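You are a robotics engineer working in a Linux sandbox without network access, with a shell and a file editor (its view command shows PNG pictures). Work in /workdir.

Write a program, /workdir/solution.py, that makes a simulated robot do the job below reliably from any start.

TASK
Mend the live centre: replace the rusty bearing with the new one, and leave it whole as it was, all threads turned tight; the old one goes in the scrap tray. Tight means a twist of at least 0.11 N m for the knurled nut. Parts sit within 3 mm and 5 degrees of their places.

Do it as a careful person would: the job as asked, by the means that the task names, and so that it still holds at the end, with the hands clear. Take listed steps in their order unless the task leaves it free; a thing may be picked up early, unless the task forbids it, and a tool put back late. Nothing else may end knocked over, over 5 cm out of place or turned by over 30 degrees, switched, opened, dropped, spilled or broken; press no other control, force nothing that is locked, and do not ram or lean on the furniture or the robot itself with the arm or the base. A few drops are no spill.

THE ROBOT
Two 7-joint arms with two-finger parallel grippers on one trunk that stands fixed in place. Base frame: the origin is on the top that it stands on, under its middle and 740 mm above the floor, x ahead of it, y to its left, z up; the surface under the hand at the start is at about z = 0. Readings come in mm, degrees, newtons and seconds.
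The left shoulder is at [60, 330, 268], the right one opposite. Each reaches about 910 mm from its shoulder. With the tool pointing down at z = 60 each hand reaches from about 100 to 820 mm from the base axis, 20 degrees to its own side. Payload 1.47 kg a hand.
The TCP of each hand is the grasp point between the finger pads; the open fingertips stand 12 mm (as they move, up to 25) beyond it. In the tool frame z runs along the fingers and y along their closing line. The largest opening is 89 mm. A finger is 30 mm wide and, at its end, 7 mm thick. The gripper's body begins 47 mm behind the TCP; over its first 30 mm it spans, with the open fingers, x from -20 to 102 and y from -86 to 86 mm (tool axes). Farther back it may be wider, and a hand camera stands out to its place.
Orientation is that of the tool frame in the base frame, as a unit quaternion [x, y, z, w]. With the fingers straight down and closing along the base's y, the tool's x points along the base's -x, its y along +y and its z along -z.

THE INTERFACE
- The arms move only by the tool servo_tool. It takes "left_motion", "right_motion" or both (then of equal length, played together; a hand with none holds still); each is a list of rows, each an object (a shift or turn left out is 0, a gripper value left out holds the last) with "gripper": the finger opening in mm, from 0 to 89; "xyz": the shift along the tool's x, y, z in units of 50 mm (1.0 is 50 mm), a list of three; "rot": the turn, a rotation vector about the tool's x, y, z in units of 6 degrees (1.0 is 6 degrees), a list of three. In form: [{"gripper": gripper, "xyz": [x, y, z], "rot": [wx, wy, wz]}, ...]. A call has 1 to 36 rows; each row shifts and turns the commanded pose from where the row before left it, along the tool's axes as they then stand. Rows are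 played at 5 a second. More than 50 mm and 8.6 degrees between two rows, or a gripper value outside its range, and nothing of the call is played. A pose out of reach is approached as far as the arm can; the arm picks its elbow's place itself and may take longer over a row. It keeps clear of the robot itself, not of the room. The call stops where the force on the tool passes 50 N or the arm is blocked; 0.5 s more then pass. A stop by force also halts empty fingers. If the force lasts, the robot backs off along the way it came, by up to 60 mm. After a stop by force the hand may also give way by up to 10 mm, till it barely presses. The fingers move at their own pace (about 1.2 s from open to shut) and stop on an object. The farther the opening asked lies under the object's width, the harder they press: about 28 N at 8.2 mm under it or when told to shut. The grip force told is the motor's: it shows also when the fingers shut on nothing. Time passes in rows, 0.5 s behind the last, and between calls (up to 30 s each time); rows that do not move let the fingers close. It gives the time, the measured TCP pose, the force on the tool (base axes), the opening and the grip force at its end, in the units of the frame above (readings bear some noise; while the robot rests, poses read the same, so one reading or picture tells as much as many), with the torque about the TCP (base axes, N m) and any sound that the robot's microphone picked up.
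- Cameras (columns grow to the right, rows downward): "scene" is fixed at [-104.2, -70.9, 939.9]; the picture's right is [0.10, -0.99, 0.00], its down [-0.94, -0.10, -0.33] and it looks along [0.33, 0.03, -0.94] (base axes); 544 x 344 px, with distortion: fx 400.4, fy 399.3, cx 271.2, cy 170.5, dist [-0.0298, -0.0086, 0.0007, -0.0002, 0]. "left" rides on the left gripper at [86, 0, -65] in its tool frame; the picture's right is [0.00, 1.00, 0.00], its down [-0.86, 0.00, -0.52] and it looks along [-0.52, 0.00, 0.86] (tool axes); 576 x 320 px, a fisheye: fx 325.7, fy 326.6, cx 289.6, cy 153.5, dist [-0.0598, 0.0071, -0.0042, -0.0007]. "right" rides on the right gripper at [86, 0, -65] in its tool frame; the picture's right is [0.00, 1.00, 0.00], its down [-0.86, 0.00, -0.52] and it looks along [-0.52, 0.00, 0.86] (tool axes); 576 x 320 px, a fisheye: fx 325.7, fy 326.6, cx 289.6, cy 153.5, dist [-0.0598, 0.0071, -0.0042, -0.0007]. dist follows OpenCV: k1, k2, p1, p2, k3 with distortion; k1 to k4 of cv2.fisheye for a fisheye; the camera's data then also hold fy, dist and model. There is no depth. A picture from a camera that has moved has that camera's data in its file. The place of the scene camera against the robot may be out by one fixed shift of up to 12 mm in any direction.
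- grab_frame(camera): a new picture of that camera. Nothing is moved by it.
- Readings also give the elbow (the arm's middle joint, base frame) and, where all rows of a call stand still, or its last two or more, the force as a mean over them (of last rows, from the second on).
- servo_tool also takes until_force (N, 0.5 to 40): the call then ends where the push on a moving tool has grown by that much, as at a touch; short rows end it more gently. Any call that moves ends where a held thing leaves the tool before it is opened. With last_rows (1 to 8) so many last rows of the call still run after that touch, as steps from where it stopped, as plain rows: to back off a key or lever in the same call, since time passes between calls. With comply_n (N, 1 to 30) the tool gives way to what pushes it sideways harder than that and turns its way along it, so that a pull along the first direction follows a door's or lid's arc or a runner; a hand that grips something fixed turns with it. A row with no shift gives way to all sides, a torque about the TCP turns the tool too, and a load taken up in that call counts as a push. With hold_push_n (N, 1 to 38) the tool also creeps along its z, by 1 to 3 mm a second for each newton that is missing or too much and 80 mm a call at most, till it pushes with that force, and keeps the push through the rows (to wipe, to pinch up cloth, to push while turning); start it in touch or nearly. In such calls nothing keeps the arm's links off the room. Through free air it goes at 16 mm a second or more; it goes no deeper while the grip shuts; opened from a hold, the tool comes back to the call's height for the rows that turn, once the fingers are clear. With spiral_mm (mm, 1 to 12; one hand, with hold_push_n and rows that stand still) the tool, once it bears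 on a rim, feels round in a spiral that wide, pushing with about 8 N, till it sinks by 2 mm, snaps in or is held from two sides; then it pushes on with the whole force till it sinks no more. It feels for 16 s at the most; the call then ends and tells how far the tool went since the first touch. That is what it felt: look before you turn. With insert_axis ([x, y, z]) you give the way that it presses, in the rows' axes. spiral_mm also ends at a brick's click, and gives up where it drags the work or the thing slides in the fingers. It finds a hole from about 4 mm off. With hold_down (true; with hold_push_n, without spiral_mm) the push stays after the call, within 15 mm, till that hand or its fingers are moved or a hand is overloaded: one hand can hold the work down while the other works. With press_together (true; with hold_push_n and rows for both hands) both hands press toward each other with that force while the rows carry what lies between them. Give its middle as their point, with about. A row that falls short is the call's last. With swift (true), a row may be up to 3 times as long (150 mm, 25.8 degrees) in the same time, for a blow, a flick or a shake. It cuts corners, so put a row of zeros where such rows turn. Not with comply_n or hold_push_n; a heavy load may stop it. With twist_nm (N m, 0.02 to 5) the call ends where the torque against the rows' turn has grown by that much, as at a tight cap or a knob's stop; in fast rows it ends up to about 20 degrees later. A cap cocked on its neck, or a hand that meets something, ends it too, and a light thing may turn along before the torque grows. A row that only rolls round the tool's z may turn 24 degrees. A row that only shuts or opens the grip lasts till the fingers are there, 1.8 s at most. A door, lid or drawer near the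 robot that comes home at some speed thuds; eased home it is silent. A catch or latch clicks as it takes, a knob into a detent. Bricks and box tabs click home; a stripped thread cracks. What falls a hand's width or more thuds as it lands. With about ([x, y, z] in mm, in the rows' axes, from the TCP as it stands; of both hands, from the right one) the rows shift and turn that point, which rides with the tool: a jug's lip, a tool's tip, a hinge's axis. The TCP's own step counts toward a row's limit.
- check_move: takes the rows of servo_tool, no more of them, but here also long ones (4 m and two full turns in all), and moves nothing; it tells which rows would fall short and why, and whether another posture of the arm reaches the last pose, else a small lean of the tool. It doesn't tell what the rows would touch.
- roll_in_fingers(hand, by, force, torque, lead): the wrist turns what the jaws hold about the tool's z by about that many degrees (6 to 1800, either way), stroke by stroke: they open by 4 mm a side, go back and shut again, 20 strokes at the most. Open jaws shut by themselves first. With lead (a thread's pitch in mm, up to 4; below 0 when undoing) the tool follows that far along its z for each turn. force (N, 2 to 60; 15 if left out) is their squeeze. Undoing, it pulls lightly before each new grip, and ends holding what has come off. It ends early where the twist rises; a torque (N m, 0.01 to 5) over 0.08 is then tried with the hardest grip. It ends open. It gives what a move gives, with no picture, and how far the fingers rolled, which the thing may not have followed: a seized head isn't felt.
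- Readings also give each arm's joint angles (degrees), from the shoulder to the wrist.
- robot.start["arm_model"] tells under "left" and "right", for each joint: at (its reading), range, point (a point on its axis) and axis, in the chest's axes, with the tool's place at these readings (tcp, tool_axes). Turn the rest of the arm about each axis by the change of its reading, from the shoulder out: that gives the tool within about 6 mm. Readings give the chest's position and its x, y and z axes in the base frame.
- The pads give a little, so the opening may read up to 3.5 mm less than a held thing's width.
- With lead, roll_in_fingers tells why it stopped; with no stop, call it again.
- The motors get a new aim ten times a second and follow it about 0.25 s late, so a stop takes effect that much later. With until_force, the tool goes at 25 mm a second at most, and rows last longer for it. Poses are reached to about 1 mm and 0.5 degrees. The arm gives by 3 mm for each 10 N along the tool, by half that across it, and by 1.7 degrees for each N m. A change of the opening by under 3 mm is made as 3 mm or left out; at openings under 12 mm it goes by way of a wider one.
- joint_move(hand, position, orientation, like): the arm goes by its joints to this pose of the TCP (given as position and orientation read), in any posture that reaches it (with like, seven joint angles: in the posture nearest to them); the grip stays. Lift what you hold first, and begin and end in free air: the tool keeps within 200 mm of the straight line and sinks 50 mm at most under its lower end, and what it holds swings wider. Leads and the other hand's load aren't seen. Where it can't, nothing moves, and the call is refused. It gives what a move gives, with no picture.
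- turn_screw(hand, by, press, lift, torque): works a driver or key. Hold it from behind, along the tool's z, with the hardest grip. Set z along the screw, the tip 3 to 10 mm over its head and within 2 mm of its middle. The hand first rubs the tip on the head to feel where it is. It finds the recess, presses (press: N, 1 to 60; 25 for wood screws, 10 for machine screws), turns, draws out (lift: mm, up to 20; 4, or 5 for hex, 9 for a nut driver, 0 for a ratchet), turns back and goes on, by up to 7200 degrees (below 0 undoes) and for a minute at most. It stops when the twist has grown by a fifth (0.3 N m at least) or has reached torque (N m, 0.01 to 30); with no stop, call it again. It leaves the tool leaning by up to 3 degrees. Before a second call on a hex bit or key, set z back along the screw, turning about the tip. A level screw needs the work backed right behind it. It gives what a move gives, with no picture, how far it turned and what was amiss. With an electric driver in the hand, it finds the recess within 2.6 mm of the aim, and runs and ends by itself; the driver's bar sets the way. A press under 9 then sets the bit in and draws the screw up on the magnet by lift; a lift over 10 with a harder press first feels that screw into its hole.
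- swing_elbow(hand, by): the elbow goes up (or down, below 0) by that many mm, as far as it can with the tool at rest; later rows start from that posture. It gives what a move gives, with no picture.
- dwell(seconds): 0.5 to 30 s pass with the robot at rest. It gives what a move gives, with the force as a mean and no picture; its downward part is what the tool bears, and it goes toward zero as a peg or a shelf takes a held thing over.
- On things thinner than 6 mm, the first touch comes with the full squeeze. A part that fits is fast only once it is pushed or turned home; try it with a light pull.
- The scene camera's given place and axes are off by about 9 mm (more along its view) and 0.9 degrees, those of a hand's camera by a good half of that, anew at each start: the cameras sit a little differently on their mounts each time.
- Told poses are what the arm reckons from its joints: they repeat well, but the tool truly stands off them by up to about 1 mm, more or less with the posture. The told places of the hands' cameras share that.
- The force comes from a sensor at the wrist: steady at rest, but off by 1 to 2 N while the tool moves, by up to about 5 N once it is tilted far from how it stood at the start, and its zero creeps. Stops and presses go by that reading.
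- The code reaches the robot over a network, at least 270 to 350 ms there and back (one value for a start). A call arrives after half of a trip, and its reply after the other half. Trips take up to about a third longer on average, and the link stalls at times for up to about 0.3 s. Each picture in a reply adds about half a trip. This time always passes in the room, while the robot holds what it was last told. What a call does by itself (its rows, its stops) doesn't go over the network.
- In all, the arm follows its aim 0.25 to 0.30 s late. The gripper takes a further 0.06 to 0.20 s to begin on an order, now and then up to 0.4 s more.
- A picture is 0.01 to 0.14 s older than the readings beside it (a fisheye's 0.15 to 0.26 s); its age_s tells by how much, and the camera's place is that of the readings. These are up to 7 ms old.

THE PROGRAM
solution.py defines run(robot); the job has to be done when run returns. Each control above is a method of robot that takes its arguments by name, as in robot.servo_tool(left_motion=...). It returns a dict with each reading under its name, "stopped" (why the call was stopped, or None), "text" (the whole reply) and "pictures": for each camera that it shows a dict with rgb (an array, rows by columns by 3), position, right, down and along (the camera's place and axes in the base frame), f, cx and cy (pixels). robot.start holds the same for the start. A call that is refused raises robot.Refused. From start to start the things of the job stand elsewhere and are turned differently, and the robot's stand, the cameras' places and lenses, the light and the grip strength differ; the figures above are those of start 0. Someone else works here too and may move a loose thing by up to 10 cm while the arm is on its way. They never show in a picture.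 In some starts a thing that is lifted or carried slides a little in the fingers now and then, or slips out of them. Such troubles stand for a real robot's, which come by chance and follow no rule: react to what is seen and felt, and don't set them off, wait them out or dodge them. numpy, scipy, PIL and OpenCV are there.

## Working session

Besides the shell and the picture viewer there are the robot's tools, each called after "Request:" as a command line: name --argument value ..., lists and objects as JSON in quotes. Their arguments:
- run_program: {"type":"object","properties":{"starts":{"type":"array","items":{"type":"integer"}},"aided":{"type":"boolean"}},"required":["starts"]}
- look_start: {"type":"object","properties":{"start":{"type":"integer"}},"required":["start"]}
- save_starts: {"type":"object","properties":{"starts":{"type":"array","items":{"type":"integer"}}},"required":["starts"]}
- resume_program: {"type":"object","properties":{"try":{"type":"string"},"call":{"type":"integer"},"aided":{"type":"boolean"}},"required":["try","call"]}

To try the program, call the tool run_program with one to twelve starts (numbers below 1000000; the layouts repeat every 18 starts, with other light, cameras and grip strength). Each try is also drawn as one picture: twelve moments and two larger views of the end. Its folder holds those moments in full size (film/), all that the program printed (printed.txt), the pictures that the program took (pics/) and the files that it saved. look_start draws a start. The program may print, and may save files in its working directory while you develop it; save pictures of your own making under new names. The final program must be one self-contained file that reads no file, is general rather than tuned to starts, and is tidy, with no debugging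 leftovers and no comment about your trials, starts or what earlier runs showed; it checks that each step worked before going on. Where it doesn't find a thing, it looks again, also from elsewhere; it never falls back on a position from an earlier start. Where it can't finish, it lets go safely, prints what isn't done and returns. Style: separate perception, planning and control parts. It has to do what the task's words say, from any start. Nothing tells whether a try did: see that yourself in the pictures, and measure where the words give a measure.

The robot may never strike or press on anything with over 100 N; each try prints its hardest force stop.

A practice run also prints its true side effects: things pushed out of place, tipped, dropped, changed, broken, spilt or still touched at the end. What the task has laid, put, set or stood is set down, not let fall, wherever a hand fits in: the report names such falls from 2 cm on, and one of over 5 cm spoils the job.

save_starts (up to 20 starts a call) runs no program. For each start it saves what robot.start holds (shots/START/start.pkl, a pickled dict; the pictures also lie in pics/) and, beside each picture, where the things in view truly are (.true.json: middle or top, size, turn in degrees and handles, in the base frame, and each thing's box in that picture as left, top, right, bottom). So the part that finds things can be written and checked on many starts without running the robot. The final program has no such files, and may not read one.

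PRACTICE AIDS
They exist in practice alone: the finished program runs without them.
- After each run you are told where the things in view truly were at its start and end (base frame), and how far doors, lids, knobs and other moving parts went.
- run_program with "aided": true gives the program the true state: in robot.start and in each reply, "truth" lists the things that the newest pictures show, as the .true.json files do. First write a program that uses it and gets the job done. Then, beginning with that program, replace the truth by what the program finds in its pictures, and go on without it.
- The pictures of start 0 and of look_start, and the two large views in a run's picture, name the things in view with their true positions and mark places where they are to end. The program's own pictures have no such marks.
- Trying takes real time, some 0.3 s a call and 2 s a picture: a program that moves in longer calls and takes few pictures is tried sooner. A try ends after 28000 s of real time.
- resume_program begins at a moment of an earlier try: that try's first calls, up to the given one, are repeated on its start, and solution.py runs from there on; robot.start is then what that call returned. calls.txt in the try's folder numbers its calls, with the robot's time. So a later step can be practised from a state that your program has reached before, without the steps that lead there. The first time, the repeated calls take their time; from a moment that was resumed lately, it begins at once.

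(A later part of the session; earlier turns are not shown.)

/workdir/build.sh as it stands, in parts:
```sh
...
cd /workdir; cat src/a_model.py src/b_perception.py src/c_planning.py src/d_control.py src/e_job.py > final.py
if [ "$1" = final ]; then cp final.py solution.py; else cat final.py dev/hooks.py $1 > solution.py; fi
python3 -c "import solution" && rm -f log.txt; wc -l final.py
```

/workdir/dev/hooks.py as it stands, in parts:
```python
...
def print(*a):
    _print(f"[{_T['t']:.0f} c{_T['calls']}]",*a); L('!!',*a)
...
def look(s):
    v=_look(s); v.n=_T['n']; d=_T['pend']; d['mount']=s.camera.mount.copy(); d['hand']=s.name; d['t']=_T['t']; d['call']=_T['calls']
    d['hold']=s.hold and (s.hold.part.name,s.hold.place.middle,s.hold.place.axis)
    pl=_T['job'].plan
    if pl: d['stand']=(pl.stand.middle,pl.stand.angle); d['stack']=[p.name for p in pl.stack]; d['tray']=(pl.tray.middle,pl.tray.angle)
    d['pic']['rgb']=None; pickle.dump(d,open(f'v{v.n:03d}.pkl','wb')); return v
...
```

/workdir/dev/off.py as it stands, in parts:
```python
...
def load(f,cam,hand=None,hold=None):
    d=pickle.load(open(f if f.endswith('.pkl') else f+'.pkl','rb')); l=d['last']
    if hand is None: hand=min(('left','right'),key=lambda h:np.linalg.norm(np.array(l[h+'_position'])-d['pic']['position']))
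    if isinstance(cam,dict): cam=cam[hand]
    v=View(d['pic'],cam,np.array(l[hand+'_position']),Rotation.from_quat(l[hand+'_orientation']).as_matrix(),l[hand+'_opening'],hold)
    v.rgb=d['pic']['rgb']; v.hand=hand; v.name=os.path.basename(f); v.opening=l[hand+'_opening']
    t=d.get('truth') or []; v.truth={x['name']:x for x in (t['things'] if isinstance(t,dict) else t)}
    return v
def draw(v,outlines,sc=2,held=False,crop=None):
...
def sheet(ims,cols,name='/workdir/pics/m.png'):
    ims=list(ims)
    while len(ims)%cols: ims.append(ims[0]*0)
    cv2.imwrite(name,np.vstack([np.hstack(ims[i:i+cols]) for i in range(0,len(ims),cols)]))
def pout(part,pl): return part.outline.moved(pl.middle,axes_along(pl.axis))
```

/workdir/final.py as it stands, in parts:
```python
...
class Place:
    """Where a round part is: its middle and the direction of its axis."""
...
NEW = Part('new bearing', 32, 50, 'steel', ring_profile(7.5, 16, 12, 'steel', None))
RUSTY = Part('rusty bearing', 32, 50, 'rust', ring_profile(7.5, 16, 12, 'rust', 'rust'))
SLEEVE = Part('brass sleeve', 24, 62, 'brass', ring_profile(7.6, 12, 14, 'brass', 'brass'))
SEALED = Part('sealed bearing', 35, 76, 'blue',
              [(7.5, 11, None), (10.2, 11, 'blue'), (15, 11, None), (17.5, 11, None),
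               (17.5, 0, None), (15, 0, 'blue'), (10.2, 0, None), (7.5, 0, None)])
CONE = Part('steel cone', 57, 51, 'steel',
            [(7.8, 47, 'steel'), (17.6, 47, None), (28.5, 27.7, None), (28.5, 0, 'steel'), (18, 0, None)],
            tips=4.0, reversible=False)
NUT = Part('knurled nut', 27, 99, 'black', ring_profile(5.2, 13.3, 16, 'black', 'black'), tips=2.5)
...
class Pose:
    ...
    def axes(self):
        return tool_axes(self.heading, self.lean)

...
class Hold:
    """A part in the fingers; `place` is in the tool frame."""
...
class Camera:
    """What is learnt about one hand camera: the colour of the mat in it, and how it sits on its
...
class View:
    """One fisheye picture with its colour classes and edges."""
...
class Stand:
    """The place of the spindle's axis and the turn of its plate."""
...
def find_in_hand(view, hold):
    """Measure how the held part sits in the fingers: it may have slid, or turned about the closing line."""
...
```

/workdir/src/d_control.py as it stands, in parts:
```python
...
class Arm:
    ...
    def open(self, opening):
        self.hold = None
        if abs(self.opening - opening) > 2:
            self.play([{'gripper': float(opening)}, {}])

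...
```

```bash
cd /workdir && sed -n 186,246p runs/016_start5/log.txt | sed 's/ q \[[^]]*\]//' | cut -c1-190
```

```text
[446 c174]   = find_in_hand v31 H[ 0.   0.  19.9]u0.0 -> (H[-3.2 -0.8 21.5]u2.9 0.78) TRUE[284.0, 232.0, 66.0]t0 0.3s
[450 c175]      servo r 12 {'until_force': 5} [284.4 232.   37.3] h70 l0.0 F [ 0.   0.1 -0.2] Tz 0.0 op 23.5  
[454 c176]      servo r 16 {'until_force': 3.0} [284.8 232.7  26.2] h70 l0.0 F [0.2 0.6 0.3] Tz 0.0 op 23.5 stopped in row 15 (right hand): the force on the t 
[455 c177]      servo r 2  [284.8 232.6  26.1] h70 l0.0 F [ 0.   0.2 -0.1] Tz 0.0 op 39.7  
[457 c178]      servo r 4  [284.3 232.1  84.5] h70 l0.0 F [ 0.   0.2 -0.1] Tz 0.0 op 39.7  
[457 c179]   = find_lying v32 brass sleeve -> (P[283.9 232.7   6.9]t0@148 0.81) TRUE[285.0, 232.0, 7.0]t0 0.0s
[457 c179] > attempt lay the rusty bearing in the scrap tray .
[457 c179] > lift_off rusty bearing
[459 c180]      servo r 2  [284.4 232.   84.3] h70 l0.0 F [ 0.   0.2 -0.1] Tz 0.0 op 47.7  
[464 c182]      servo r 19  [224.5  40.9 152.9] h66 l0.1 F [ 0.2  0.  -0.1] Tz 0.0 op 47.7  
[464 c183]   = find_on_shaft v33 rusty bearing -> (P[224.5  40.8  56.9]t2@114 0.69) TRUE[225.0, 40.0, 56.0]t0 0.0s
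[466 c184]      servo r 3  [223.7  39.9 152.9] h66 l-0.1 F [ 0.1 -0.1 -0.2] Tz 0.0 op 47.7  
[468 c185]      servo r 3  [223.8  41.2 152.5] h66 l-0.1 F [ 0.1  0.  -0.1] Tz 0.01 op 47.7  
[469 c186]      servo r 3  [224.4  40.  152.7] h66 l0.1 F [0.1 0.3 0. ] Tz 0.0 op 47.7  
[470 c187]      servo r 3  [224.4  40.  152.7] h66 l0.1 F [0.2 0.2 0. ] Tz 0.0 op 47.7  
[476 c188]      servo r 22 {'until_force': 6} [224.   40.6  77.1] h66 l-0.1 F [-0.2  0.2  0.3] Tz 0.0 op 47.7  
[478 c189]      servo r 3  [225.1  40.1  77.4] h66 l-0.1 F [ 2.2 -1.3  0.4] Tz 0.01 op 31.5  
[479 c190]      servo r 3  [225.1  40.1  77.4] h66 l-0.1 F [ 2.2 -1.2  0.2] Tz 0.0 op 31.5  
[484 c191]      servo r 20 {'until_force': 14} [224.5  39.9 147.4] h66 l-0.1 F [-0.1  0.1 -0.3] Tz 0.0 op 31.5  
[484 c191] > find_tray right
[489 c193]      servo r 19  [ 203.6 -152.   170.7] h60 l-0.1 F [ 0.  -0.2 -0.4] Tz 0.01 op 31.5  
[489 c194]   = find_rectangle red -> ([ 208. -156.    0.]a115.0 0.76)  0.7s
[495 c196]      servo r 19  [ 212.6 -150.    91.3] h30 l-0.2 F [ 0.   0.1 -0.2] Tz 0.0 op 31.5  
[495 c197]   = find_rectangle red -> ([ 208. -148.    0.]a115.0 0.56)  0.6s
[495 c197] > set_down right [ 214.  -150.    30.5]h30l0
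[495 c198]   = find_in_hand v36 H[ 0.   0.  20.5]u0.0 -> (H[-2.7 -0.7 22.6]u1.4 0.67) TRUE[212.0, -150.0, 70.0]t0 0.3s
[501 c199]      servo r 13 {'until_force': 5} [ 212.8 -150.3   40.4] h30 l-0.2 F [ 0.  -0.1  0. ] Tz 0.0 op 31.5  
[504 c200]      servo r 16 {'until_force': 3.0} [ 212.9 -150.2   31.2] h30 l-0.2 F [0.1 0.4 0.4] Tz 0.0 op 31.5 stopped in row 11 (right hand): the force on the t 
[506 c201]      servo r 2  [ 212.9 -150.2   31.2] h30 l-0.2 F [-0.1  0.2  0.1] Tz 0.0 op 47.7  
[507 c202]      servo r 4  [ 212.4 -150.4   83.2] h30 l-0.2 F [ 0.2 -0.1 -0.1] Tz 0.0 op 47.7  
[507 c203]   = find_lying v37 rusty bearing -> (P[ 211.6 -150.     9.9]t0@145 0.70) TRUE[212.0, -150.0, 10.0]t0 0.1s
[507 c203] > attempt fit the new bearing .
[507 c203] > line_up new bearing
[507 c203] > pick new bearing right
[513 c205]      servo r 18  [315.4  85.   85.9] h-20 l0.1 F [0.1 0.1 0.3] Tz 0.0 op 47.7  
[513 c206]   = find_lying v38 new bearing -> (P[317.7  85.3   5.9]t0@68 0.91) TRUE[318.0, 85.0, 6.0]t0 0.2s
[515 c207]      servo r 4  [317.9  85.2  43.2] h-20 l0.2 F [0.1 0.  0.3] Tz 0.0 op 47.7  
[518 c208]      servo r 9 {'until_force': 5} [318.3  84.9  26.4] h-20 l0.2 F [-0.2  0.2  0.2] Tz 0.0 op 47.7  
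[520 c209]      servo r 3  [318.3  85.   26.6] h-20 l0.2 F [-0.2  0.4  0.3] Tz 0.0 op 31.9  
[524 c210]      servo r 17 {'until_force': 20} [318.7  85.2  86.8] h-20 l0.2 F [-0.1  0.  -0.4] Tz -0.01 op 31.9  
[526 c211]      servo r 3  [318.6  85.1  86.7] h-20 l0.2 F [-0.1  0.  -0.3] Tz -0.01 op 31.9  
[526 c212]   = find_in_hand v39 H[-0.8 -0.  20.5]u0.2 -> (H[-2.4 -0.1 21.6]u2.2 0.71) TRUE[319.0, 85.0, 66.0]t0 0.2s
[532 c214]      servo r 21  [224.8  41.5 148.6] h66 l2.1 F [-0.2  0.1 -0.2] Tz 0.0 op 31.9  
[532 c215]   = find_in_hand v40 H[-2.4 -0.1 21.6]u2.2 -> (H[-2.5 -0.7 22.4]u3.1 0.73) TRUE[225.0, 42.0, 128.0]t2 0.3s
[532 c215]   = align_stand v40 -> ([224.4  40.6   0.1]a90.0 0.79)  0.0s
[534 c216]      servo r 3  [225.8  41.  145.4] h66 l3.1 F [ 0.  -0.1 -0.4] Tz 0.0 op 31.9  
[535 c217]      servo r 3  [224.8  41.2 145.1] h66 l3.2 F [-0.1  0.1 -0.5] Tz 0.0 op 31.9  
[537 c218]      servo r 3  [225.8  42.1 144.9] h66 l3.2 F [-0.3  0.  -0.5] Tz -0.01 op 31.9  
[538 c219]      servo r 3  [225.6  41.1 144.9] h66 l3.2 F [-0.1  0.2 -0.5] Tz -0.01 op 31.9  
[538 c219] > thread_on right 50
[543 c220]      servo r 22 {'until_force': 3.0} [224.7  40.9 125.4] h66 l3.2 F [ 0.1 -0.1  0.5] Tz 0.0 op 31.9 stopped in row 19 (right hand): the force on the t 
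[543 c221]   = find_in_hand v41 H[-2.5 -0.7 22.4]u3.1 -> (H[-2.4 -0.8 22.4]u3.4 0.84) TRUE[225.0, 42.0, 105.0]t3 0.3s
[546 c222]      servo r 6  [226.   41.6 126.5] h66 l2.8 F [-1.3 -2.7 -0.1] Tz 0.0 op 31.9  
[548 c223]      servo r 7 {'until_force': 3.0} [226.1  41.5 125.2] h66 l2.6 F [-1.1 -3.2  1.6] Tz 0.0 op 31.9 stopped in row 4 (right hand): the force on the to 
[548 c224]   = find_in_hand v42 H[-2.4 -0.8 22.4]u3.4 -> (H[-2.8 -0.9 22.4]u4.1 0.82) TRUE[226.0, 43.0, 105.0]t2 0.3s
[550 c225]      servo r 3  [225.9  41.5 125.3] h66 l2.9 F [-0.7 -3.3  1.5] Tz 0.01 op 31.9  
[551 c226]      servo r 6 {'until_force': 3.0} [225.8  41.6 125. ] h66 l2.9 F [ 0.1 -0.2 -0.6] Tz 0.0 op 31.9 stopped in row 3 (right hand): the force on the to 
[551 c227]   = find_in_hand v43 H[-2.8 -0.9 22.4]u4.1 -> (H[-2.8 -0.6 22.6]u5.9 0.81) TRUE[226.0, 43.0, 105.0]t0 0.3s
[551 c227] !! Trying to fit the new bearing: the new bearing does not go down the spindle.
[555 c228]      servo r 9 {'until_force': 20} [226.1  42.4 150.2] h66 l2.9 F [ 0.1 -0.1 -0.4] Tz 0.0 op 31.9  
[556 c229]      servo r 3  [226.   42.4 150.1] h66 l2.9 F [-0.1 -0.2 -0.3] Tz 0.0 op 31.9  
```

```bash
cd /workdir && cat src/b_perception.py
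```

```text
# ======================================================================================
# Perception: pictures of the hand cameras in, places of things out
# ======================================================================================

def ramp(value, zero, one):
    return np.clip((value - zero) / (one - zero), 0, 1)


class Camera:
    """What is learnt about one hand camera: the colour of the mat in it, and how it sits on its
    mount (a shift and a turn in its own axes)."""

    def __init__(self):
        self.mat_colour = np.array([-0.32, 0.01, 4.7])
        self.mount = np.zeros(6)


class View:
    """One fisheye picture with its colour classes and edges."""

    def __init__(self, picture, camera, tcp, axes, opening, hold=None):
        self.camera, self.tcp, self.axes = camera, tcp, axes
        self.told_place = np.array(picture['position'], float)
        self.told_axes = Rotation.from_matrix(np.array([picture[k] for k in ('right', 'down', 'along')]).T).as_matrix()
        self.focal = np.array([picture['f'], picture['fy']])
        self.centre = np.array([picture['cx'], picture['cy']])
        self.distortion = np.array(picture['dist'], float)
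        rgb = np.asarray(picture['rgb'], np.float32)
        self.colours = self._classify(rgb)
        self.tones = cv2.GaussianBlur(np.sqrt(rgb / 255 + 0.01), (0, 0), 0.6)
        across, along = (cv2.Sobel(self.tones, cv2.CV_32F, *order) / 8 for order in ((1, 0), (0, 1)))
        tensor = np.dstack([(a * b).sum(-1) for a, b in ((across, across), (across, along), (along, along))])
        self.edge_tensor = cv2.GaussianBlur(tensor, (0, 0), 0.7)
        self.everywhere = np.pad(np.ones(np.subtract(rgb.shape[:2], 6), np.float32), 3)
        self.beyond_hand = self.everywhere * self._not_hand(opening, hold)

    def _classify(self, rgb):
        """Colour classes from 0 to 1. The mat gives the white balance and the brightness."""
        logs = np.log(cv2.GaussianBlur(rgb, (0, 0), 0.8) + 4)
        tints = np.dstack([logs[..., 0] - logs[..., 1], logs[..., 2] - logs[..., 1], logs[..., 1]])
        teal = (np.abs(tints - self.camera.mat_colour) < (0.16, 0.16, 0.9)).all(-1)
        if teal.mean() > 0.1:
            self.camera.mat_colour = np.median(tints[teal], 0)
        red, blue, light = np.moveaxis(tints - self.camera.mat_colour + (-0.32, 0.01, 0), -1, 0).astype(np.float32)
        neutral = ramp(red, -0.22, -0.14) * ramp(red, 0.3, 0.2) * ramp(np.abs(blue), 0.3, 0.2)
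        return {
            'mat': ramp(np.abs(red + 0.32), 0.14, 0.1) * ramp(np.abs(blue - 0.01), 0.09, 0.06) * ramp(light, -1.2, -1),
            'red': ramp(red, 0.5, 0.7) * ramp(blue, -0.35, -0.2),
            'rust': ramp(red + 0.35 * blue, 0.1, 0.25) * ramp(blue, -0.2, -0.35),
            'brass': ramp(red + 0.35 * blue, 0.25, 0.1) * ramp(blue, -0.3, -0.5),
            'blue': ramp(blue, 0.15, 0.3) * ramp(red, 0.15, 0),
            'steel': neutral * ramp(light, -0.6, -0.3),
            'grey': neutral * ramp(light, 0.3, 0.1),
            'black': neutral * ramp(light, -0.2, -0.45),
        }

    def _not_hand(self, opening, hold):
        """Zero where the fingers, or what they hold, hide the room."""
        tip, inner = finger_reach(opening) + 3, opening / 2 - 3
        bodies = [[(x, side * (inner + y), z) for x in (-19, 19) for y, z in ((0, tip), (14, tip), (0, -30), (45, -30))]
                  for side in (-1, 1)]
        if hold:
            bodies.append(1.15 * hold.part.outline.points @ axes_along(hold.place.axis).T + hold.place.middle)
        mask = np.ones(self.tones.shape[:2], np.uint8)
        for body in bodies:
            pixels = self.project(np.array(body, float) @ self.axes.T + self.tcp)
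            cv2.fillConvexPoly(mask, cv2.convexHull(np.round(pixels).astype(np.int32)), 0)
        return mask

    def pose(self, mount=None):
        mount = self.camera.mount if mount is None else mount
        return self.told_place + self.told_axes @ mount[:3], self.told_axes @ turn_matrix(mount[3:])

    @property
    def eye(self):
        return self.pose()[0]

    def project(self, points, mount=None):
        eye, axes = self.pose(mount)
        local = (points - eye) @ axes
        off_axis = np.hypot(local[..., 0], local[..., 1]) + 1e-9
        angle = np.minimum(np.arctan2(off_axis, local[..., 2]), 1.4)
        bent = angle * np.polyval([*self.distortion[::-1], 1], angle ** 2)
        return local[..., :2] * (bent / off_axis)[..., None] * self.focal + self.centre

    def on_level(self, pixels, height):
        """Where the rays through these pixels meet the level at this height."""
        eye, axes = self.pose()
        bent = (pixels - self.centre) / self.focal
        size = angle = np.linalg.norm(bent, axis=-1, keepdims=True)
        for _ in range(6):
            angle = size / np.polyval([*self.distortion[::-1], 1], angle ** 2)
        rays = np.concatenate([unit(bent) * np.sin(angle), np.cos(angle)], -1) @ axes.T
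        return eye + rays * (height - eye[2]) / np.minimum(rays[..., 2:], -1e-3)

    def pixels_per_mm(self, point):
        return self.focal[0] / np.linalg.norm(point - self.eye, axis=-1)

    @staticmethod
    def sample(image, pixels, interpolation=cv2.INTER_LINEAR):
        """The values of an image at an array of pixels of any shape; zero outside."""
        flat = pixels.reshape(-1, 2).astype(np.float32)
        block = np.pad(flat, ((0, 1024 - len(flat) % 1024), (0, 0))).reshape(-1, 1024, 2)
        values = cv2.remap(image, block, None, interpolation)
        return values.reshape(-1, *image.shape[2:])[:len(flat)].reshape(pixels.shape[:-1] + image.shape[2:])

    def trace(self, outline, shifts=np.zeros(3), held=False):
        """Pixels and pixel normals of an outline, which of its points are in view and which are sure."""
        points = outline.points + shifts[..., None, :]
        pixels = self.project(points)
        tangents = unit(self.project(points + 0.1 * outline.tangents) - pixels)
        facing = np.einsum('...mk,mfk->...mf', unit(self.eye - points), outline.normals) > 0.12
        shown = self.sample(self.everywhere if held else self.beyond_hand, pixels) > 0.99
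        return pixels, tangents[..., ::-1] * (1, -1), shown & facing.any(-1), shown & (facing & outline.sure).any(-1)

    def edge_strength(self, pixels, normals):
        """From 0 to 1: how clearly an edge with these normals runs through these pixels."""
        xx, xy, yy = np.moveaxis(self.sample(self.edge_tensor, pixels), -1, 0)
        across = xx * normals[..., 0] ** 2 + 2 * xy * normals[..., 0] * normals[..., 1] + yy * normals[..., 1] ** 2
        excess = np.maximum(np.sqrt(np.abs(across)) - np.sqrt(np.abs(xx + yy - across)), 0)
        return excess / (excess + 0.025)

    def nearest_edges(self, pixels, normals, span):
        """For each pixel the offset along its normal to the best edge within the span, and a weight."""
        offsets = np.arange(-span - 1, span + 1.01, 0.5)
        tones = self.sample(self.tones, pixels[:, None] + offsets[:, None] * normals[:, None], cv2.INTER_CUBIC)
        slope, offsets = np.linalg.norm(tones[:, 2:] - tones[:, :-2], axis=-1), offsets[2:-2]
        before, middle, after = slope[:, :-2], slope[:, 1:-1], slope[:, 2:]
        peaks = middle * ((middle >= after) & (middle > before))
        best = np.arange(len(pixels)), np.argmax(peaks * np.exp(-1.1 * (offsets / span) ** 2), 1)
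        bend = np.minimum(before[best] - 2 * middle[best] + after[best], -1e-9)
        return offsets[best[1]] + np.clip((before[best] - after[best]) / (4 * bend), -0.25, 0.25), ramp(peaks[best], 0.01, 0.04)


# ---- fitting outlines to edges --------------------------------------------------------

def grid(*ranges):
    """All combinations of the values in the ranges, one to a row."""
    return np.stack(np.meshgrid(*ranges, indexing='ij'), -1).reshape(-1, len(ranges)).astype(float)


def around(span, step):
    count = round(span / step)
    return np.arange(-count, count + 1) * step


def outline_scores(view, outline, shifts, held=False):
    """How well the outline lies on edges, for each of many shifts."""
    pixels, normals, shown, sure = view.trace(outline, shifts, held)
    weights = 0.25 * shown + 0.75 * sure
    return (weights * view.edge_strength(pixels, normals)).sum(-1) / (weights.sum(-1) + 4)


def fit_edges(layout, start, expected, spread, spans=(3, 2, 1.5, 1.5), held=False):
    """Fit parameters so that outlines lie on the edges of pictures.

    layout(parameters) gives a list of (view, outline, mount or None); `expected` and `spread` are
    the prior. Returns the parameters and the share of the sure points that found an edge."""
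    def misses(parameters):
        return np.concatenate([((view.project(outline.points, mount) - edge) * normal).sum(-1)
                               for (view, outline, mount), (edge, normal, _, _) in zip(layout(parameters), matches)])

    parameters, spread = np.array(start, float), np.array(spread, float)
    for span in spans:
        matches = []
        for view, outline, mount in layout(parameters):
            _, normals, shown, sure = view.trace(outline, held=held)
            pixels = view.project(outline.points, mount)
            offsets, weights = view.nearest_edges(pixels, normals, span)
            matches.append((pixels + offsets[:, None] * normals, normals, weights * (0.5 * shown + 0.5 * sure), sure))
        weights, sure = (np.concatenate([match[k] for match in matches]) for k in (2, 3))
        miss = misses(parameters)
        slopes = np.stack([(misses(parameters + step) - miss) / 0.02 for step in 0.02 * np.eye(len(parameters))], 1)
        for scale in (span, span / 2, span / 4):
            trust = weights / (1 + (miss / max(scale, 0.4)) ** 2)
            step = np.linalg.solve(slopes.T @ (slopes * trust[:, None]) + np.diag(spread ** -2),
                                   (expected - parameters) / spread ** 2 - slopes.T @ (trust * miss))
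            parameters, miss = parameters + step, miss + slopes @ step
    return parameters, float((weights * ramp(np.abs(miss), 1.2, 0.6))[sure].sum() / (sure.sum() + 2))


# ---- the stand and the stack on it ----------------------------------------------------

@dataclass(frozen=True)
class Stand:
    """The place of the spindle's axis and the turn of its plate."""
    middle: np.ndarray
    angle: float

    @property
    def plate(self):
        return Rectangle(self.middle, self.angle, PLATE_SIZE)

    def hides(self, stack, eye, points):
        """Whether the stand, or a part on it, lies between the eye and each point."""
        heights = np.arange(PLATE_TOP + 0.5, 120, 1.0)
        radii = np.zeros_like(heights)
        for radius, bottom, top in STAND_SOLIDS:
            radii = np.maximum(radii, radius * ((heights > bottom) & (heights < top)))
        for part in stack:
            wall = np.array([corner[:2] for corner in part.profile if corner[0] > 0.5 * part.radius][::-1])
            own = heights - part.seat - part.height / 2
            radii = np.maximum(radii, np.interp(own, wall[:, 1], wall[:, 0]) * (np.abs(own) < part.height / 2))
        share = (heights - points[:, 2:]) / (eye[2] - points[:, 2:])
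        rays = points[:, None] + share[..., None] * (eye - points)[:, None]
        return ((heights > points[:, 2:] + 0.4) & (level_distance(rays, self.middle) < radii - 0.3)).any(1)

    def outline(self, stack, eye):
        """What shows of the stand and its stack from this eye, about the foot of the spindle."""
        def disc(radius, top, count):
            return Outline.of_profile([(0, top, 'any'), (radius, top, None)], count)

        turn = turn_matrix(UP * self.angle)
        pieces = [disc(BOLT_RADIUS, BOLT_TOP, 12).moved(turn @ (x * BOLTS[0], y * BOLTS[1], 0))
                  for x in (-1, 1) for y in (-1, 1)]
        pieces += [disc(radius, top, 24) for radius, _, top in STAND_SOLIDS[:2]]
        pieces += [part.outline.moved(part.seated(np.zeros(2)).middle) for part in stack]
        whole = Outline.join(pieces)
        return whole.only(~self.hides(stack, eye, whole.points + at_height(self.middle, 0)))


def align_stand(view, stand, stack, span):
    """Find the stand near the given one in one picture. Returns it with the quality of the fit;
    the height of its middle tells how far the picture's heights are out."""
    step = 1.6 / view.pixels_per_mm(at_height(stand.middle, 50))
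    for shifts, turns in ((grid(around(span, step), around(span, step), [0]), [0]),
                          (grid(*[around(2 * step, step)] * 2, around(span / 2, 2 * step)), around(min(span, 12), 1.5))):
        trials = [replace(stand, angle=stand.angle + turn) for turn in turns]
        scores = np.array([outline_scores(view, trial.outline(stack, view.eye), stand.middle + shifts) for trial in trials])
        turn, shift = np.unravel_index(np.argmax(scores), scores.shape)
        stand = Stand(stand.middle + shifts[shift], trials[turn].angle)
    outline, start = stand.outline(stack, view.eye), np.r_[stand.middle, 0]
    found, quality = fit_edges(lambda p: [(view, outline.moved(p[:3], turn_matrix(UP * p[3])), None)],
                               start, start * (1, 1, 0, 1), (span, span, span / 2, span / 2))
    return Stand(found[:3], stand.angle + found[3]), quality


def calibrate(camera, sightings, stack):
    """Fit the camera's mount and the stand together, from (view, stand as that view shows it) pairs."""
    stand = Stand(at_height(np.mean([seen.middle for _, seen in sightings], 0), 0),
                  float(np.median([seen.angle for _, seen in sightings])))
    spread = np.array([4, 4, 4, 0.6, 0.6, 0.6, 20, 20, 5])
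    expected = np.r_[np.zeros(6), stand.middle[:2], 0]
    outlines = [stand.outline(stack, view.eye) for view, _ in sightings]
    targets = [view.project(outline.moved(seen.middle, turn_matrix(UP * (seen.angle - stand.angle))).points)
               for (view, seen), outline in zip(sightings, outlines)]

    def layout(p):
        return [(view, outline.moved(at_height(p[6:], 0), turn_matrix(UP * p[8])), p[:6])
                for (view, _), outline in zip(sightings, outlines)]

    def misses(p):
        return np.concatenate([(view.project(outline.points, mount) - target).ravel() / 3
                               for (view, outline, mount), target in zip(layout(p), targets)] + [(p - expected) / spread])

    rough = least_squares(misses, expected, loss='soft_l1').x
    found, quality = fit_edges(layout, rough, expected, spread)
    camera.mount = found[:6]
    return Stand(at_height(found[6:], 0), stand.angle + found[8]), quality


# ---- the bench from above -------------------------------------------------------------

class BenchMap:
    """A plan of the bench, gathered from pictures: where bare mat was seen, and how things look."""
    CELL, CORNER, SHAPE = 4.0, np.array([-300.0, -1100.0]), (320, 550)

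    def __init__(self):
        self.cells = self.CORNER + self.CELL * grid(*map(np.arange, self.SHAPE)).reshape(*self.SHAPE, 2)
        self.mat = np.zeros(self.SHAPE, bool)

    def rectify(self, view, colour, height):
        """A colour class of a picture laid on the level at this height, and where it is known."""
        points = np.dstack([self.cells, np.full(self.SHAPE, height)])
        pixels = view.project(points)
        known = view.sample(view.beyond_hand, pixels) * (level_distance(points, view.eye) < 1.7 * view.eye[2])
        return view.sample(view.colours[colour], pixels) * known, known

    def add(self, view):
        seen = (self.rectify(view, 'mat', 0)[0] > 0.5).astype(np.uint8)
        self.mat |= cv2.morphologyEx(seen, cv2.MORPH_OPEN, np.ones((3, 3), np.uint8)) > 0

    def lookup(self, layer, points):
        index = (np.asarray(points)[..., :2] - self.CORNER) / self.CELL
        return View.sample(layer.astype(np.float32, copy=False), index[..., ::-1])

    def find_rectangle(self, views, colour, height, size, near=None):
        """The best rectangle of this colour and size with mat around it, and a score up to 1."""
        def evidence(name, level):
            amount, known = np.sum([self.rectify(view, name, level) for view in views], 0)
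            return amount / np.maximum(known, 1e-3), np.minimum(known, 1)

        (inside, known), (mat, _) = evidence(colour, height), evidence('mat', height / 2)
        filling, border = (known * (2 * inside - 1)).astype(np.float32), (known * (mat - inside)).astype(np.float32)
        allowed = True if near is None else level_distance(self.cells, near) < 260
        offsets = grid(*[around(112, self.CELL)] * 2).reshape(57, 57, 2)
        best = None, -1.0
        for angle in np.arange(0.0, 180, 5):
            distance = Rectangle(np.zeros(2), angle, size).distance(offsets)
            core, band = distance < 0, (distance > 4) & (distance < 24)
            scores = allowed * (cv2.filter2D(filling, -1, core / core.sum()) + cv2.filter2D(border, -1, band / band.sum())) / 2
            cell = np.unravel_index(np.argmax(scores), self.SHAPE)
            if scores[cell] > best[1]:
                best = Rectangle(at_height(self.cells[cell], 0), angle, size), float(scores[cell])
        return best


# ---- loose parts ----------------------------------------------------------------------

def colour_scores(view, part, middles, axes, held=False):
    """How much of the part's skin shows the part's colour, for each of many middles."""
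    points = middles[..., None, :] + part.skin @ axes.T
    pixels = view.project(points)
    facing = (unit(view.eye - points) * (part.skin_normals @ axes.T)).sum(-1)
    weights = ramp(facing, 0.15, 0.4) * view.sample(view.everywhere if held else view.beyond_hand, pixels)
    return (weights * view.sample(view.colours[part.colour], pixels)).sum(-1) / (weights.sum(-1) + 0.5)


def rough_places(view, part, trials, count, held=False):
    """The best few of many trial places, given as (middles, axis) pairs, no two of them alike."""
    ranked = []
    for middles, axis in trials:
        axes = axes_along(axis)
        colour = colour_scores(view, part, middles, axes, held)
        keep = np.argsort(-colour)[:min(4000, (colour > 0.35).sum())]
        if len(keep):
            scores = colour[keep] * outline_scores(view, part.outline.moved(np.zeros(3), axes), middles[keep], held)
            ranked += [(scores[i], Place(middles[keep[i]], axis)) for i in np.argsort(-scores)[:200]]
    chosen = []
    for _, place in sorted(ranked, key=lambda entry: -entry[0]):
        if all(np.linalg.norm(place.middle - other.middle) > 4 or place.axis @ other.axis < 0.9 for other in chosen):
            chosen.append(place)
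            if len(chosen) == count:
                break
    return chosen


def refine_place(views, part, start, spread, expected=None, frame=np.eye(3), held=False, stand=None):
    """Fit a part's place to the edges in the pictures. `spread` is how far it may be from the expected
    place: along the axes of `frame`, then about them. Returns the place and its quality up to 1."""
    expected = expected or start
    base = axes_along(start.axis)
    outlines = [part.outline if stand is None else
                part.outline.only(~stand.hides([], view.eye, part.outline.moved(start.middle, base).points)) for view in views]

    def placed(p):
        return start.middle + frame @ p[:3], turn_matrix(frame @ p[3:]) @ base

    prior = np.r_[(expected.middle - start.middle) @ frame, np.degrees(np.cross(start.axis, expected.axis)) @ frame]
    found, edges = fit_edges(lambda p: [(view, outline.moved(*placed(p)), None) for view, outline in zip(views, outlines)],
                             np.zeros(6), prior, spread, held=held)
    middle, axes = placed(found)
    colour = np.mean([colour_scores(view, part, middle, axes, held) for view in views])
    return Place(middle, axes[:, 2]), edges * float(ramp(colour, 0.2, 0.7))


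def best_of(fits):
    return max(fits, key=lambda fit: fit[1], default=(None, 0.0))


def resting_axes(part):
    """The ways a part can lie other than upright: leaning on something, on its side or upside down."""
    tilts = (25, 55, 90) if part.reversible else (20, 90, 120)
    axes = [math.cos(math.radians(tilt)) * UP + math.sin(math.radians(tilt)) * direction(angle)
            for tilt in tilts for angle in np.arange(0.0, 180 if tilt == 90 and part.reversible else 360, 30 if tilt < 40 else 18)]
    return axes + ([] if part.reversible else [-UP])


def find_lying(view, part, floors, axes=(UP,)):
    """Look for a loose part in one picture. `floors` lists (height, test) for the levels it may lie on;
    the test tells which points belong to that level."""
    colour = cv2.blur(view.colours[part.colour] * view.beyond_hand, (5, 5))
    reach = 2 * round(part.radius * view.pixels_per_mm(at_height(view.tcp, 0))) + 1
    rows, columns = np.nonzero(cv2.dilate(colour, np.ones((reach, reach), np.uint8))[::2, ::2] > 0.5)
    pixels = 2.0 * np.c_[columns, rows]
    trials = []
    for height, contains in floors:
        pixels_here = pixels[contains(view.on_level(pixels, height + part.height / 2))]
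        trials += [(view.on_level(pixels_here, height + part.depth(axis)), axis) for axis in axes if len(pixels_here)]
    upright = len(axes) == 1
    spread = (5, 5, 0.5, 0.1, 0.1, 0.1) if upright else (5, 5, 2, 15, 15, 15)
    return best_of(refine_place([view], part, place, spread) for place in rough_places(view, part, trials, 3 if upright else 8))


def find_on_shaft(view, part, stand):
    """Look for a part anywhere along the spindle, from its seat to the very tip."""
    heights = np.arange(part.seat, TIP_TOP + 1, 0.8) + part.height / 2
    middles = at_height(stand.middle, 0) + grid(around(1, 1), around(1, 1), heights)
    return best_of(refine_place([view], part, place, (1, 1, 3, 4, 4, 0.1), stand=stand)
                   for place in rough_places(view, part, [(middles, UP)], 3))


def find_in_hand(view, hold):
    """Measure how the held part sits in the fingers: it may have slid, or turned about the closing line."""
    expected = Place(view.tcp + view.axes @ hold.place.middle, view.axes @ hold.place.axis)
    middles = expected.middle + grid(around(8, 0.8), around(0.8, 0.8), np.arange(-4, 14, 0.8)) @ view.axes.T
    trials = [(middles, turn_matrix(view.axes[:, 1] * turn) @ expected.axis) for turn in around(21, 7)]
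    starts = [expected] + rough_places(view, hold.part, trials, 2, held=True)
    fits = [refine_place([view], hold.part, start, (3, 1, 2, 1, 5, 1), expected, view.axes, held=True) for start in starts]
    place, quality = fits[0] if fits[0][1] > best_of(fits)[1] - 0.05 else best_of(fits)
    return Hold(hold.part, Place((place.middle - view.tcp) @ view.axes, place.axis @ view.axes)), quality
```

```bash
cd /workdir && cat dev/off.py; ls runs/016_start5/pics | head -8; ls runs/016_start5/pics | wc -l; ls runs/016_start5/v*.pkl | wc -l; ls runs; python3 -c "
import pickle;d=pickle.load(open('runs/016_start5/v040.pkl','rb'));print(d['truth']);print(d['pic']);print(d['mount'])"
```

```text
import pickle,glob,time,sys,os,json
import numpy as np
for f in ('a_model','b_perception'): exec(compile(open(f'/workdir/src/{f}.py').read(),f,'exec'))
np.set_printoptions(suppress=True,linewidth=220,precision=2)
def load(f,cam,hand=None,hold=None):
    d=pickle.load(open(f if f.endswith('.pkl') else f+'.pkl','rb')); l=d['last']
    if hand is None: hand=min(('left','right'),key=lambda h:np.linalg.norm(np.array(l[h+'_position'])-d['pic']['position']))
    if isinstance(cam,dict): cam=cam[hand]
    v=View(d['pic'],cam,np.array(l[hand+'_position']),Rotation.from_quat(l[hand+'_orientation']).as_matrix(),l[hand+'_opening'],hold)
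    v.rgb=d['pic']['rgb']; v.hand=hand; v.name=os.path.basename(f); v.opening=l[hand+'_opening']
    t=d.get('truth') or []; v.truth={x['name']:x for x in (t['things'] if isinstance(t,dict) else t)}
    return v
def draw(v,outlines,sc=2,held=False,crop=None):
    im=cv2.resize(v.rgb[:,:,::-1],None,fx=sc,fy=sc,interpolation=cv2.INTER_CUBIC)
    for o in outlines:
        px,n,sh,su=v.trace(o,held=held)
        for u,a,b in zip(px,sh,su):
            if a: cv2.circle(im,tuple(np.round(u*sc+(sc-1)/2).astype(int)),1,(0,0,255) if b else (0,255,255),-1)
    if crop is not None:
        c=np.round(v.project(np.array(crop[0]))*sc).astype(int); h=crop[1]
        im=np.pad(im,((h,h),(h,h),(0,0))); c=np.clip(c,0,[576*sc,320*sc]); im=im[c[1]:c[1]+2*h,c[0]:c[0]+2*h].copy()
    cv2.putText(im,v.name[-24:],(4,14),0,.45,(0,255,255),1)
    return im
def sheet(ims,cols,name='/workdir/pics/m.png'):
    ims=list(ims)
    while len(ims)%cols: ims.append(ims[0]*0)
    cv2.imwrite(name,np.vstack([np.hstack(ims[i:i+cols]) for i in range(0,len(ims),cols)]))
def pout(part,pl): return part.outline.moved(pl.middle,axes_along(pl.axis))
000_left.json
000_left.png
000_right.json
000_right.png
000_scene.json
000_scene.png
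003_left.json
003_left.png
434
214
002_start1
003_start0
004_start0
005_start18
006_start18
007_start18
008_start18
009_start18
010_start18
011_start18
012_start1
012_start11
012_start2
013_start10
013_start11
014_start10
014_start11
015_start11
016_start5
[{'name': 'new bearing', 'centre': [225.0, 42.0, 128.0], 'size': [32.0, 32.0, 12.0], 'yaw': 152.0, 'tilt': 2, 'foot_top_z': [121.0, 135.0]}, {'name': 'brass sleeve', 'centre': [285.0, 232.0, 7.0], 'size': [24.0, 24.0, 14.0], 'yaw': -87.0, 'tilt': 0, 'foot_top_z': [0.0, 14.0]}, {'name': 'sealed bearing', 'centre': [116.0, 148.0, 6.0], 'size': [35.0, 35.0, 11.0], 'yaw': -77.0, 'tilt': 0, 'foot_top_z': [0.0, 11.0]}, {'name': 'steel cone', 'centre': [331.0, -80.0, 24.0], 'size': [57.0, 57.0, 47.0], 'yaw': -116.0, 'tilt': 0, 'foot_top_z': [0.0, 47.0]}, {'name': 'knurled nut', 'centre': [223.0, 173.0, 8.0], 'size': [27.0, 27.0, 16.0], 'yaw': -64.0, 'tilt': 0, 'foot_top_z': [0.0, 16.0]}, {'name': 'centre scrap', 'top': [209.0, -151.0, 4.0], 'size': [134.0, 94.0], 'yaw': -67.0}, {'name': 'scrap tray', 'centre': [209.0, -151.0, 14.0], 'size': [140.0, 100.0, 28.0], 'yaw': -67.0, 'tilt': 0, 'foot_top_z': [0.0, 28.0]}, {'name': 'leaflet', 'centre': [553.0, -1.0, 133.0], 'size': [420.0, 193.0, 265.0], 'yaw': -76.0, 'tilt': 0, 'foot_top_z': [0.0, 265.0]}, {'name': 'tool box lid', 'centre': [619.0, 510.0, 167.0], 'handles': [[513.0, 506.0, 131.0]], 'moves': 'turns', 'axis': [-0.03, 1.0, 0.0], 'pivot': [726.0, 514.0, 125.0], 'now': -0.0, 'shut_open': [0.0, 105.0]}, {'name': 'tool box', 'centre': [620.0, 510.0, 62.0], 'size': [400.0, 208.0, 123.0], 'yaw': -88.0, 'tilt': 0, 'foot_top_z': [0.0, 123.0]}]
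{'position': array([258.4, 118.5, 216.6]), 'right': array([ 9.138e-01, -4.062e-01, -9.000e-04]), 'down': array([-0.3547, -0.7991,  0.4854]), 'along': array([-0.1978, -0.4433, -0.8743]), 'f': 325.7, 'cx': 289.6, 'cy': 153.5, 'fy': 326.6, 'dist': array([-0.0598,  0.0071, -0.0042, -0.0007]), 'model': 'fisheye', 'age_s': 0.241, 'rgb': None}
[-1.18082465 -3.21700196 -0.37067571 -0.28717498 -0.11751244  0.00761617]
```

```bash
cd /workdir && cat >> dev/off.py <<'EOF'
PARTS={p.name:p for p in (NEW,RUSTY,SLEEVE,SEALED,CONE,NUT)}
def lv(run,n):
    """view n of a hooked run"""
    run=run if '/' in run else glob.glob(f'/workdir/runs/{run}*')[0]
    d=pickle.load(open(f'{run}/v{n:03d}.pkl','rb')); l=d['last']; hand=d['hand']
    fs=[f for f in sorted(glob.glob(f'{run}/pics/*_{hand}.json')) if abs(int(os.path.basename(f).split('_')[0])-d['call'])<=d.get('slack',0)]
    if not fs:
        fs=[f for f in sorted(glob.glob(f'{run}/pics/*_{hand}.json')) if np.allclose(json.load(open(f))['position'],d['pic']['position'],atol=.01)]
    d['pic']['rgb']=cv2.imread(fs[0][:-5]+'.png')[:,:,::-1].copy()
    cam=Camera(); cam.mount=d['mount']
    hold=d['hold'] and Hold(PARTS[d['hold'][0]],Place(d['hold'][1],d['hold'][2]))
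    v=View(d['pic'],cam,np.array(l[hand+'_position']),Rotation.from_quat(l[hand+'_orientation']).as_matrix(),l[hand+'_opening'],hold)
    v.rgb=d['pic']['rgb']; v.hand=hand; v.name=f'{os.path.basename(run)} v{n}'; v.opening=l[hand+'_opening']; v.hold=hold; v.d=d; v.n=n
    t=d.get('truth') or []; v.truth={x['name']:x for x in (t['things'] if isinstance(t,dict) else t)}
    if 'stand' in d: v.stand=Stand(*d['stand']); v.stack=[PARTS[n] for n in d['stack']]
    return v
def nviews(run):
    run=run if '/' in run else glob.glob(f'/workdir/runs/{run}*')[0]
    return sorted(int(os.path.basename(f)[1:4]) for f in glob.glob(run+'/v???.pkl'))
EOF
cat > dev/t2.py <<'EOF'
exec(open('/workdir/dev/off.py').read())
ims=[]
for n in map(int,sys.argv[2:]):
    v=lv(sys.argv[1],n); p=v.hold.part
    h,q=find_in_hand(v,v.hold); pl=Place(v.tcp+v.axes@h.place.middle,v.axes@h.place.axis)
    print(n,p.name,h.place.middle,h.upright_lean,q,'true',(np.array(v.truth[p.name]['centre'])-v.tcp)@v.axes,v.truth[p.name]['tilt'])
    ims.append(draw(v,[pout(p,pl)],4,True,(pl.middle,240)))
sheet(ims,3)
EOF
grep -n 'find_in_hand' runs/016_start5/log.txt | head -14 | cut -c1-150; python3 dev/t2.py 016 40 31 36 22 25 28
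```

```text
116:[301 c111]   = find_in_hand v19 H[ 0.   0.  19.3]u0.0 -> (H[-0.1  0.3 20.4]u-1.4 0.63) TRUE[224.0, 173.0, 66.0]t1 0.3s
149:[373 c141]   = find_in_hand v25 H[0.  0.  1.9]u0.0 -> (H[ 6.3 -0.2  8.5]u22.7 0.15) TRUE[332.0, -81.0, 83.0]t1 0.3s
168:[409 c158]   = find_in_hand v28 H[ 0.   0.  20.8]u0.0 -> (H[-2.8 -1.  21.3]u2.7 0.81) TRUE[116.0, 148.0, 66.0]t0 0.3s
186:[446 c174]   = find_in_hand v31 H[ 0.   0.  19.9]u0.0 -> (H[-3.2 -0.8 21.5]u2.9 0.78) TRUE[284.0, 232.0, 66.0]t0 0.3s
211:[495 c198]   = find_in_hand v36 H[ 0.   0.  20.5]u0.0 -> (H[-2.7 -0.7 22.6]u1.4 0.67) TRUE[212.0, -150.0, 70.0]t0 0.3s
227:[526 c212]   = find_in_hand v39 H[-0.8 -0.  20.5]u0.2 -> (H[-2.4 -0.1 21.6]u2.2 0.71) TRUE[319.0, 85.0, 66.0]t0 0.2s
229:[532 c215]   = find_in_hand v40 H[-2.4 -0.1 21.6]u2.2 -> (H[-2.5 -0.7 22.4]u3.1 0.73) TRUE[225.0, 42.0, 128.0]t2 0.3s
237:[543 c221]   = find_in_hand v41 H[-2.5 -0.7 22.4]u3.1 -> (H[-2.4 -0.8 22.4]u3.4 0.84) TRUE[225.0, 42.0, 105.0]t3 0.3s
240:[548 c224]   = find_in_hand v42 H[-2.4 -0.8 22.4]u3.4 -> (H[-2.8 -0.9 22.4]u4.1 0.82) TRUE[226.0, 43.0, 105.0]t2 0.3s
243:[551 c227]   = find_in_hand v43 H[-2.8 -0.9 22.4]u4.1 -> (H[-2.8 -0.6 22.6]u5.9 0.81) TRUE[226.0, 43.0, 105.0]t0 0.3s
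248:[556 c230]   = find_in_hand v44 H[-2.8 -0.6 22.6]u5.9 -> (H[-3.3 -0.5 22.9]u6.3 0.74) TRUE[227.0, 43.0, 130.0]t0 0.3s
252:[562 c233]   = find_in_hand v45 H[-3.3 -0.5 22.9]u6.3 -> (H[-2.2 -0.8 22.1]u5.7 0.74) TRUE[347.0, 32.0, 69.0]t4 0.3s
266:[591 c247]   = find_in_hand v48 H[ 0.2 -0.  20.8]u0.1 -> (H[-1.1 -0.6 21.8]u1.8 0.72) TRUE[346.0, 32.0, 65.0]t0 0.3s
268:[597 c250]   = find_in_hand v49 H[-1.1 -0.6 21.8]u1.8 -> (H[-2.4 -0.3 22.6]u2.6 0.71) TRUE[225.0, 41.0, 128.0]t2 0.3s
40 new bearing [-3.62 -0.31 21.32] 3.40260389369119 0.0 true [-0.2  -0.01 20.61] 2
31 brass sleeve [-3.22 -0.83 21.5 ] 2.859543263807951 0.7808327205979476 true [-0.09 -0.56 18.9 ] 0
36 rusty bearing [-2.69 -0.68 22.63] 1.439287791660136 0.669618923751586 true [-0.45 -0.24 21.3 ] 0Traceback (most recent call last):
  File "/workdir/dev/t2.py", line 4, in <module>
    v=lv(sys.argv[1],n); p=v.hold.part
                           ^^^^^^^^^^^
AttributeError: 'NoneType' object has no attribute 'part'
```

```bash
cd /workdir && python3 - <<'EOF'
import re
s=open('dev/off.py').read()
s=s.replace("cam=Camera(); cam.mount=d['mount']","cam=Camera(); cam.mount=d['mount']\n    if 'mat' in d: cam.mat_colour=d['mat']\n    elif n>12: cam.mat_colour=lv(run,8 if hand=='right' else 3).camera.mat_colour")
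open('dev/off.py','w').write(s)
s=open('dev/hooks.py').read()
s=s.replace("d['mount']=s.camera.mount.copy();","d['mount']=s.camera.mount.copy(); d['mat']=s.camera.mat_colour.copy();")
open('dev/hooks.py','w').write(s)
EOF
python3 dev/t2.py 016 40 31 36 19 25 28
```

```text
40 new bearing [-3.62 -0.31 21.32] 3.40260389369119 0.0 true [-0.2  -0.01 20.61] 2
31 brass sleeve [-3.22 -0.83 21.5 ] 2.859543263807951 0.7808327205979476 true [-0.09 -0.56 18.9 ] 0
36 rusty bearing [-2.69 -0.68 22.63] 1.439287791660136 0.669618923751586 true [-0.45 -0.24 21.3 ] 0
19 knurled nut [-0.05  0.26 20.4 ] -1.3804333039422905 0.6342238319907844 true [ 1.02  0.02 19.5 ] 1
25 steel cone [ 6.29 -0.2   8.52] 22.675209780471235 0.14930250555725874 true [-0.07  0.86  1.7 ] 1
28 sealed bearing [-0.16 -0.13 20.7 ] -0.5716492121685945 0.0 true [-0.87 -0.54 20.2 ] 0
```

View /workdir/pics/m.png

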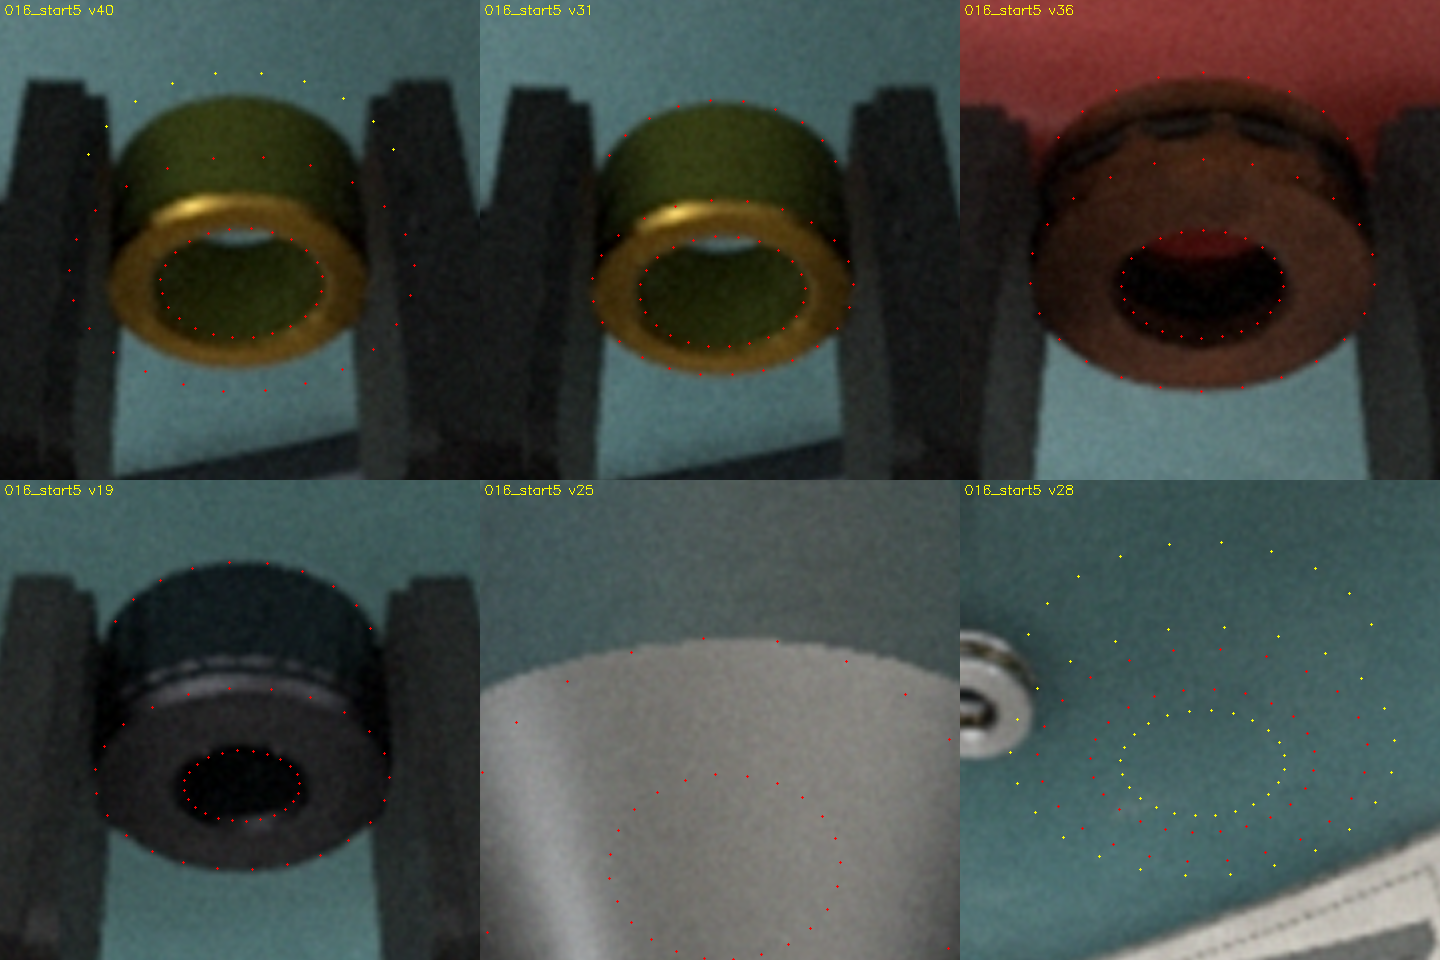

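```bash
cd /workdir && python3 - <<'EOF'
s=open('dev/off.py').read()
a=s.index("    fs=[f for f in sorted(glob.glob(f'{run}/pics/*_{hand}.json')) if abs("); b=s.index("    d['pic']['rgb']=cv2.imread")
s=s[:a]+"    fs=sorted((f for f in glob.glob(f'{run}/pics/*.json') if not os.path.basename(f).startswith('000_') and 'true' not in f),key=lambda f:int(os.path.basename(f).split('_')[0]))[n-1:]\n    assert np.allclose(json.load(open(fs[0]))['position'],d['pic']['position'],atol=.11),fs[0]\n"+s[b:]
open('dev/off.py','w').write(s)
EOF
cat > dev/t3.py <<'EOF'
exec(open('/workdir/dev/off.py').read())
ims=[]
for n in (25,40,28,41):
    v=lv('016',n); p=v.hold.part
    z={'steel cone':1.9,'new bearing':20.5,'sealed bearing':20.8}[p.name]
    pl=Place(v.tcp+v.axes@(0,0,z),-v.axes[:,2])
    im=draw(v,[pout(p,pl)],3,True)
    ims.append(im[200:960,464:1264])
sheet(ims,2)
EOF
python3 dev/t3.py
```

```text
(no output)
```

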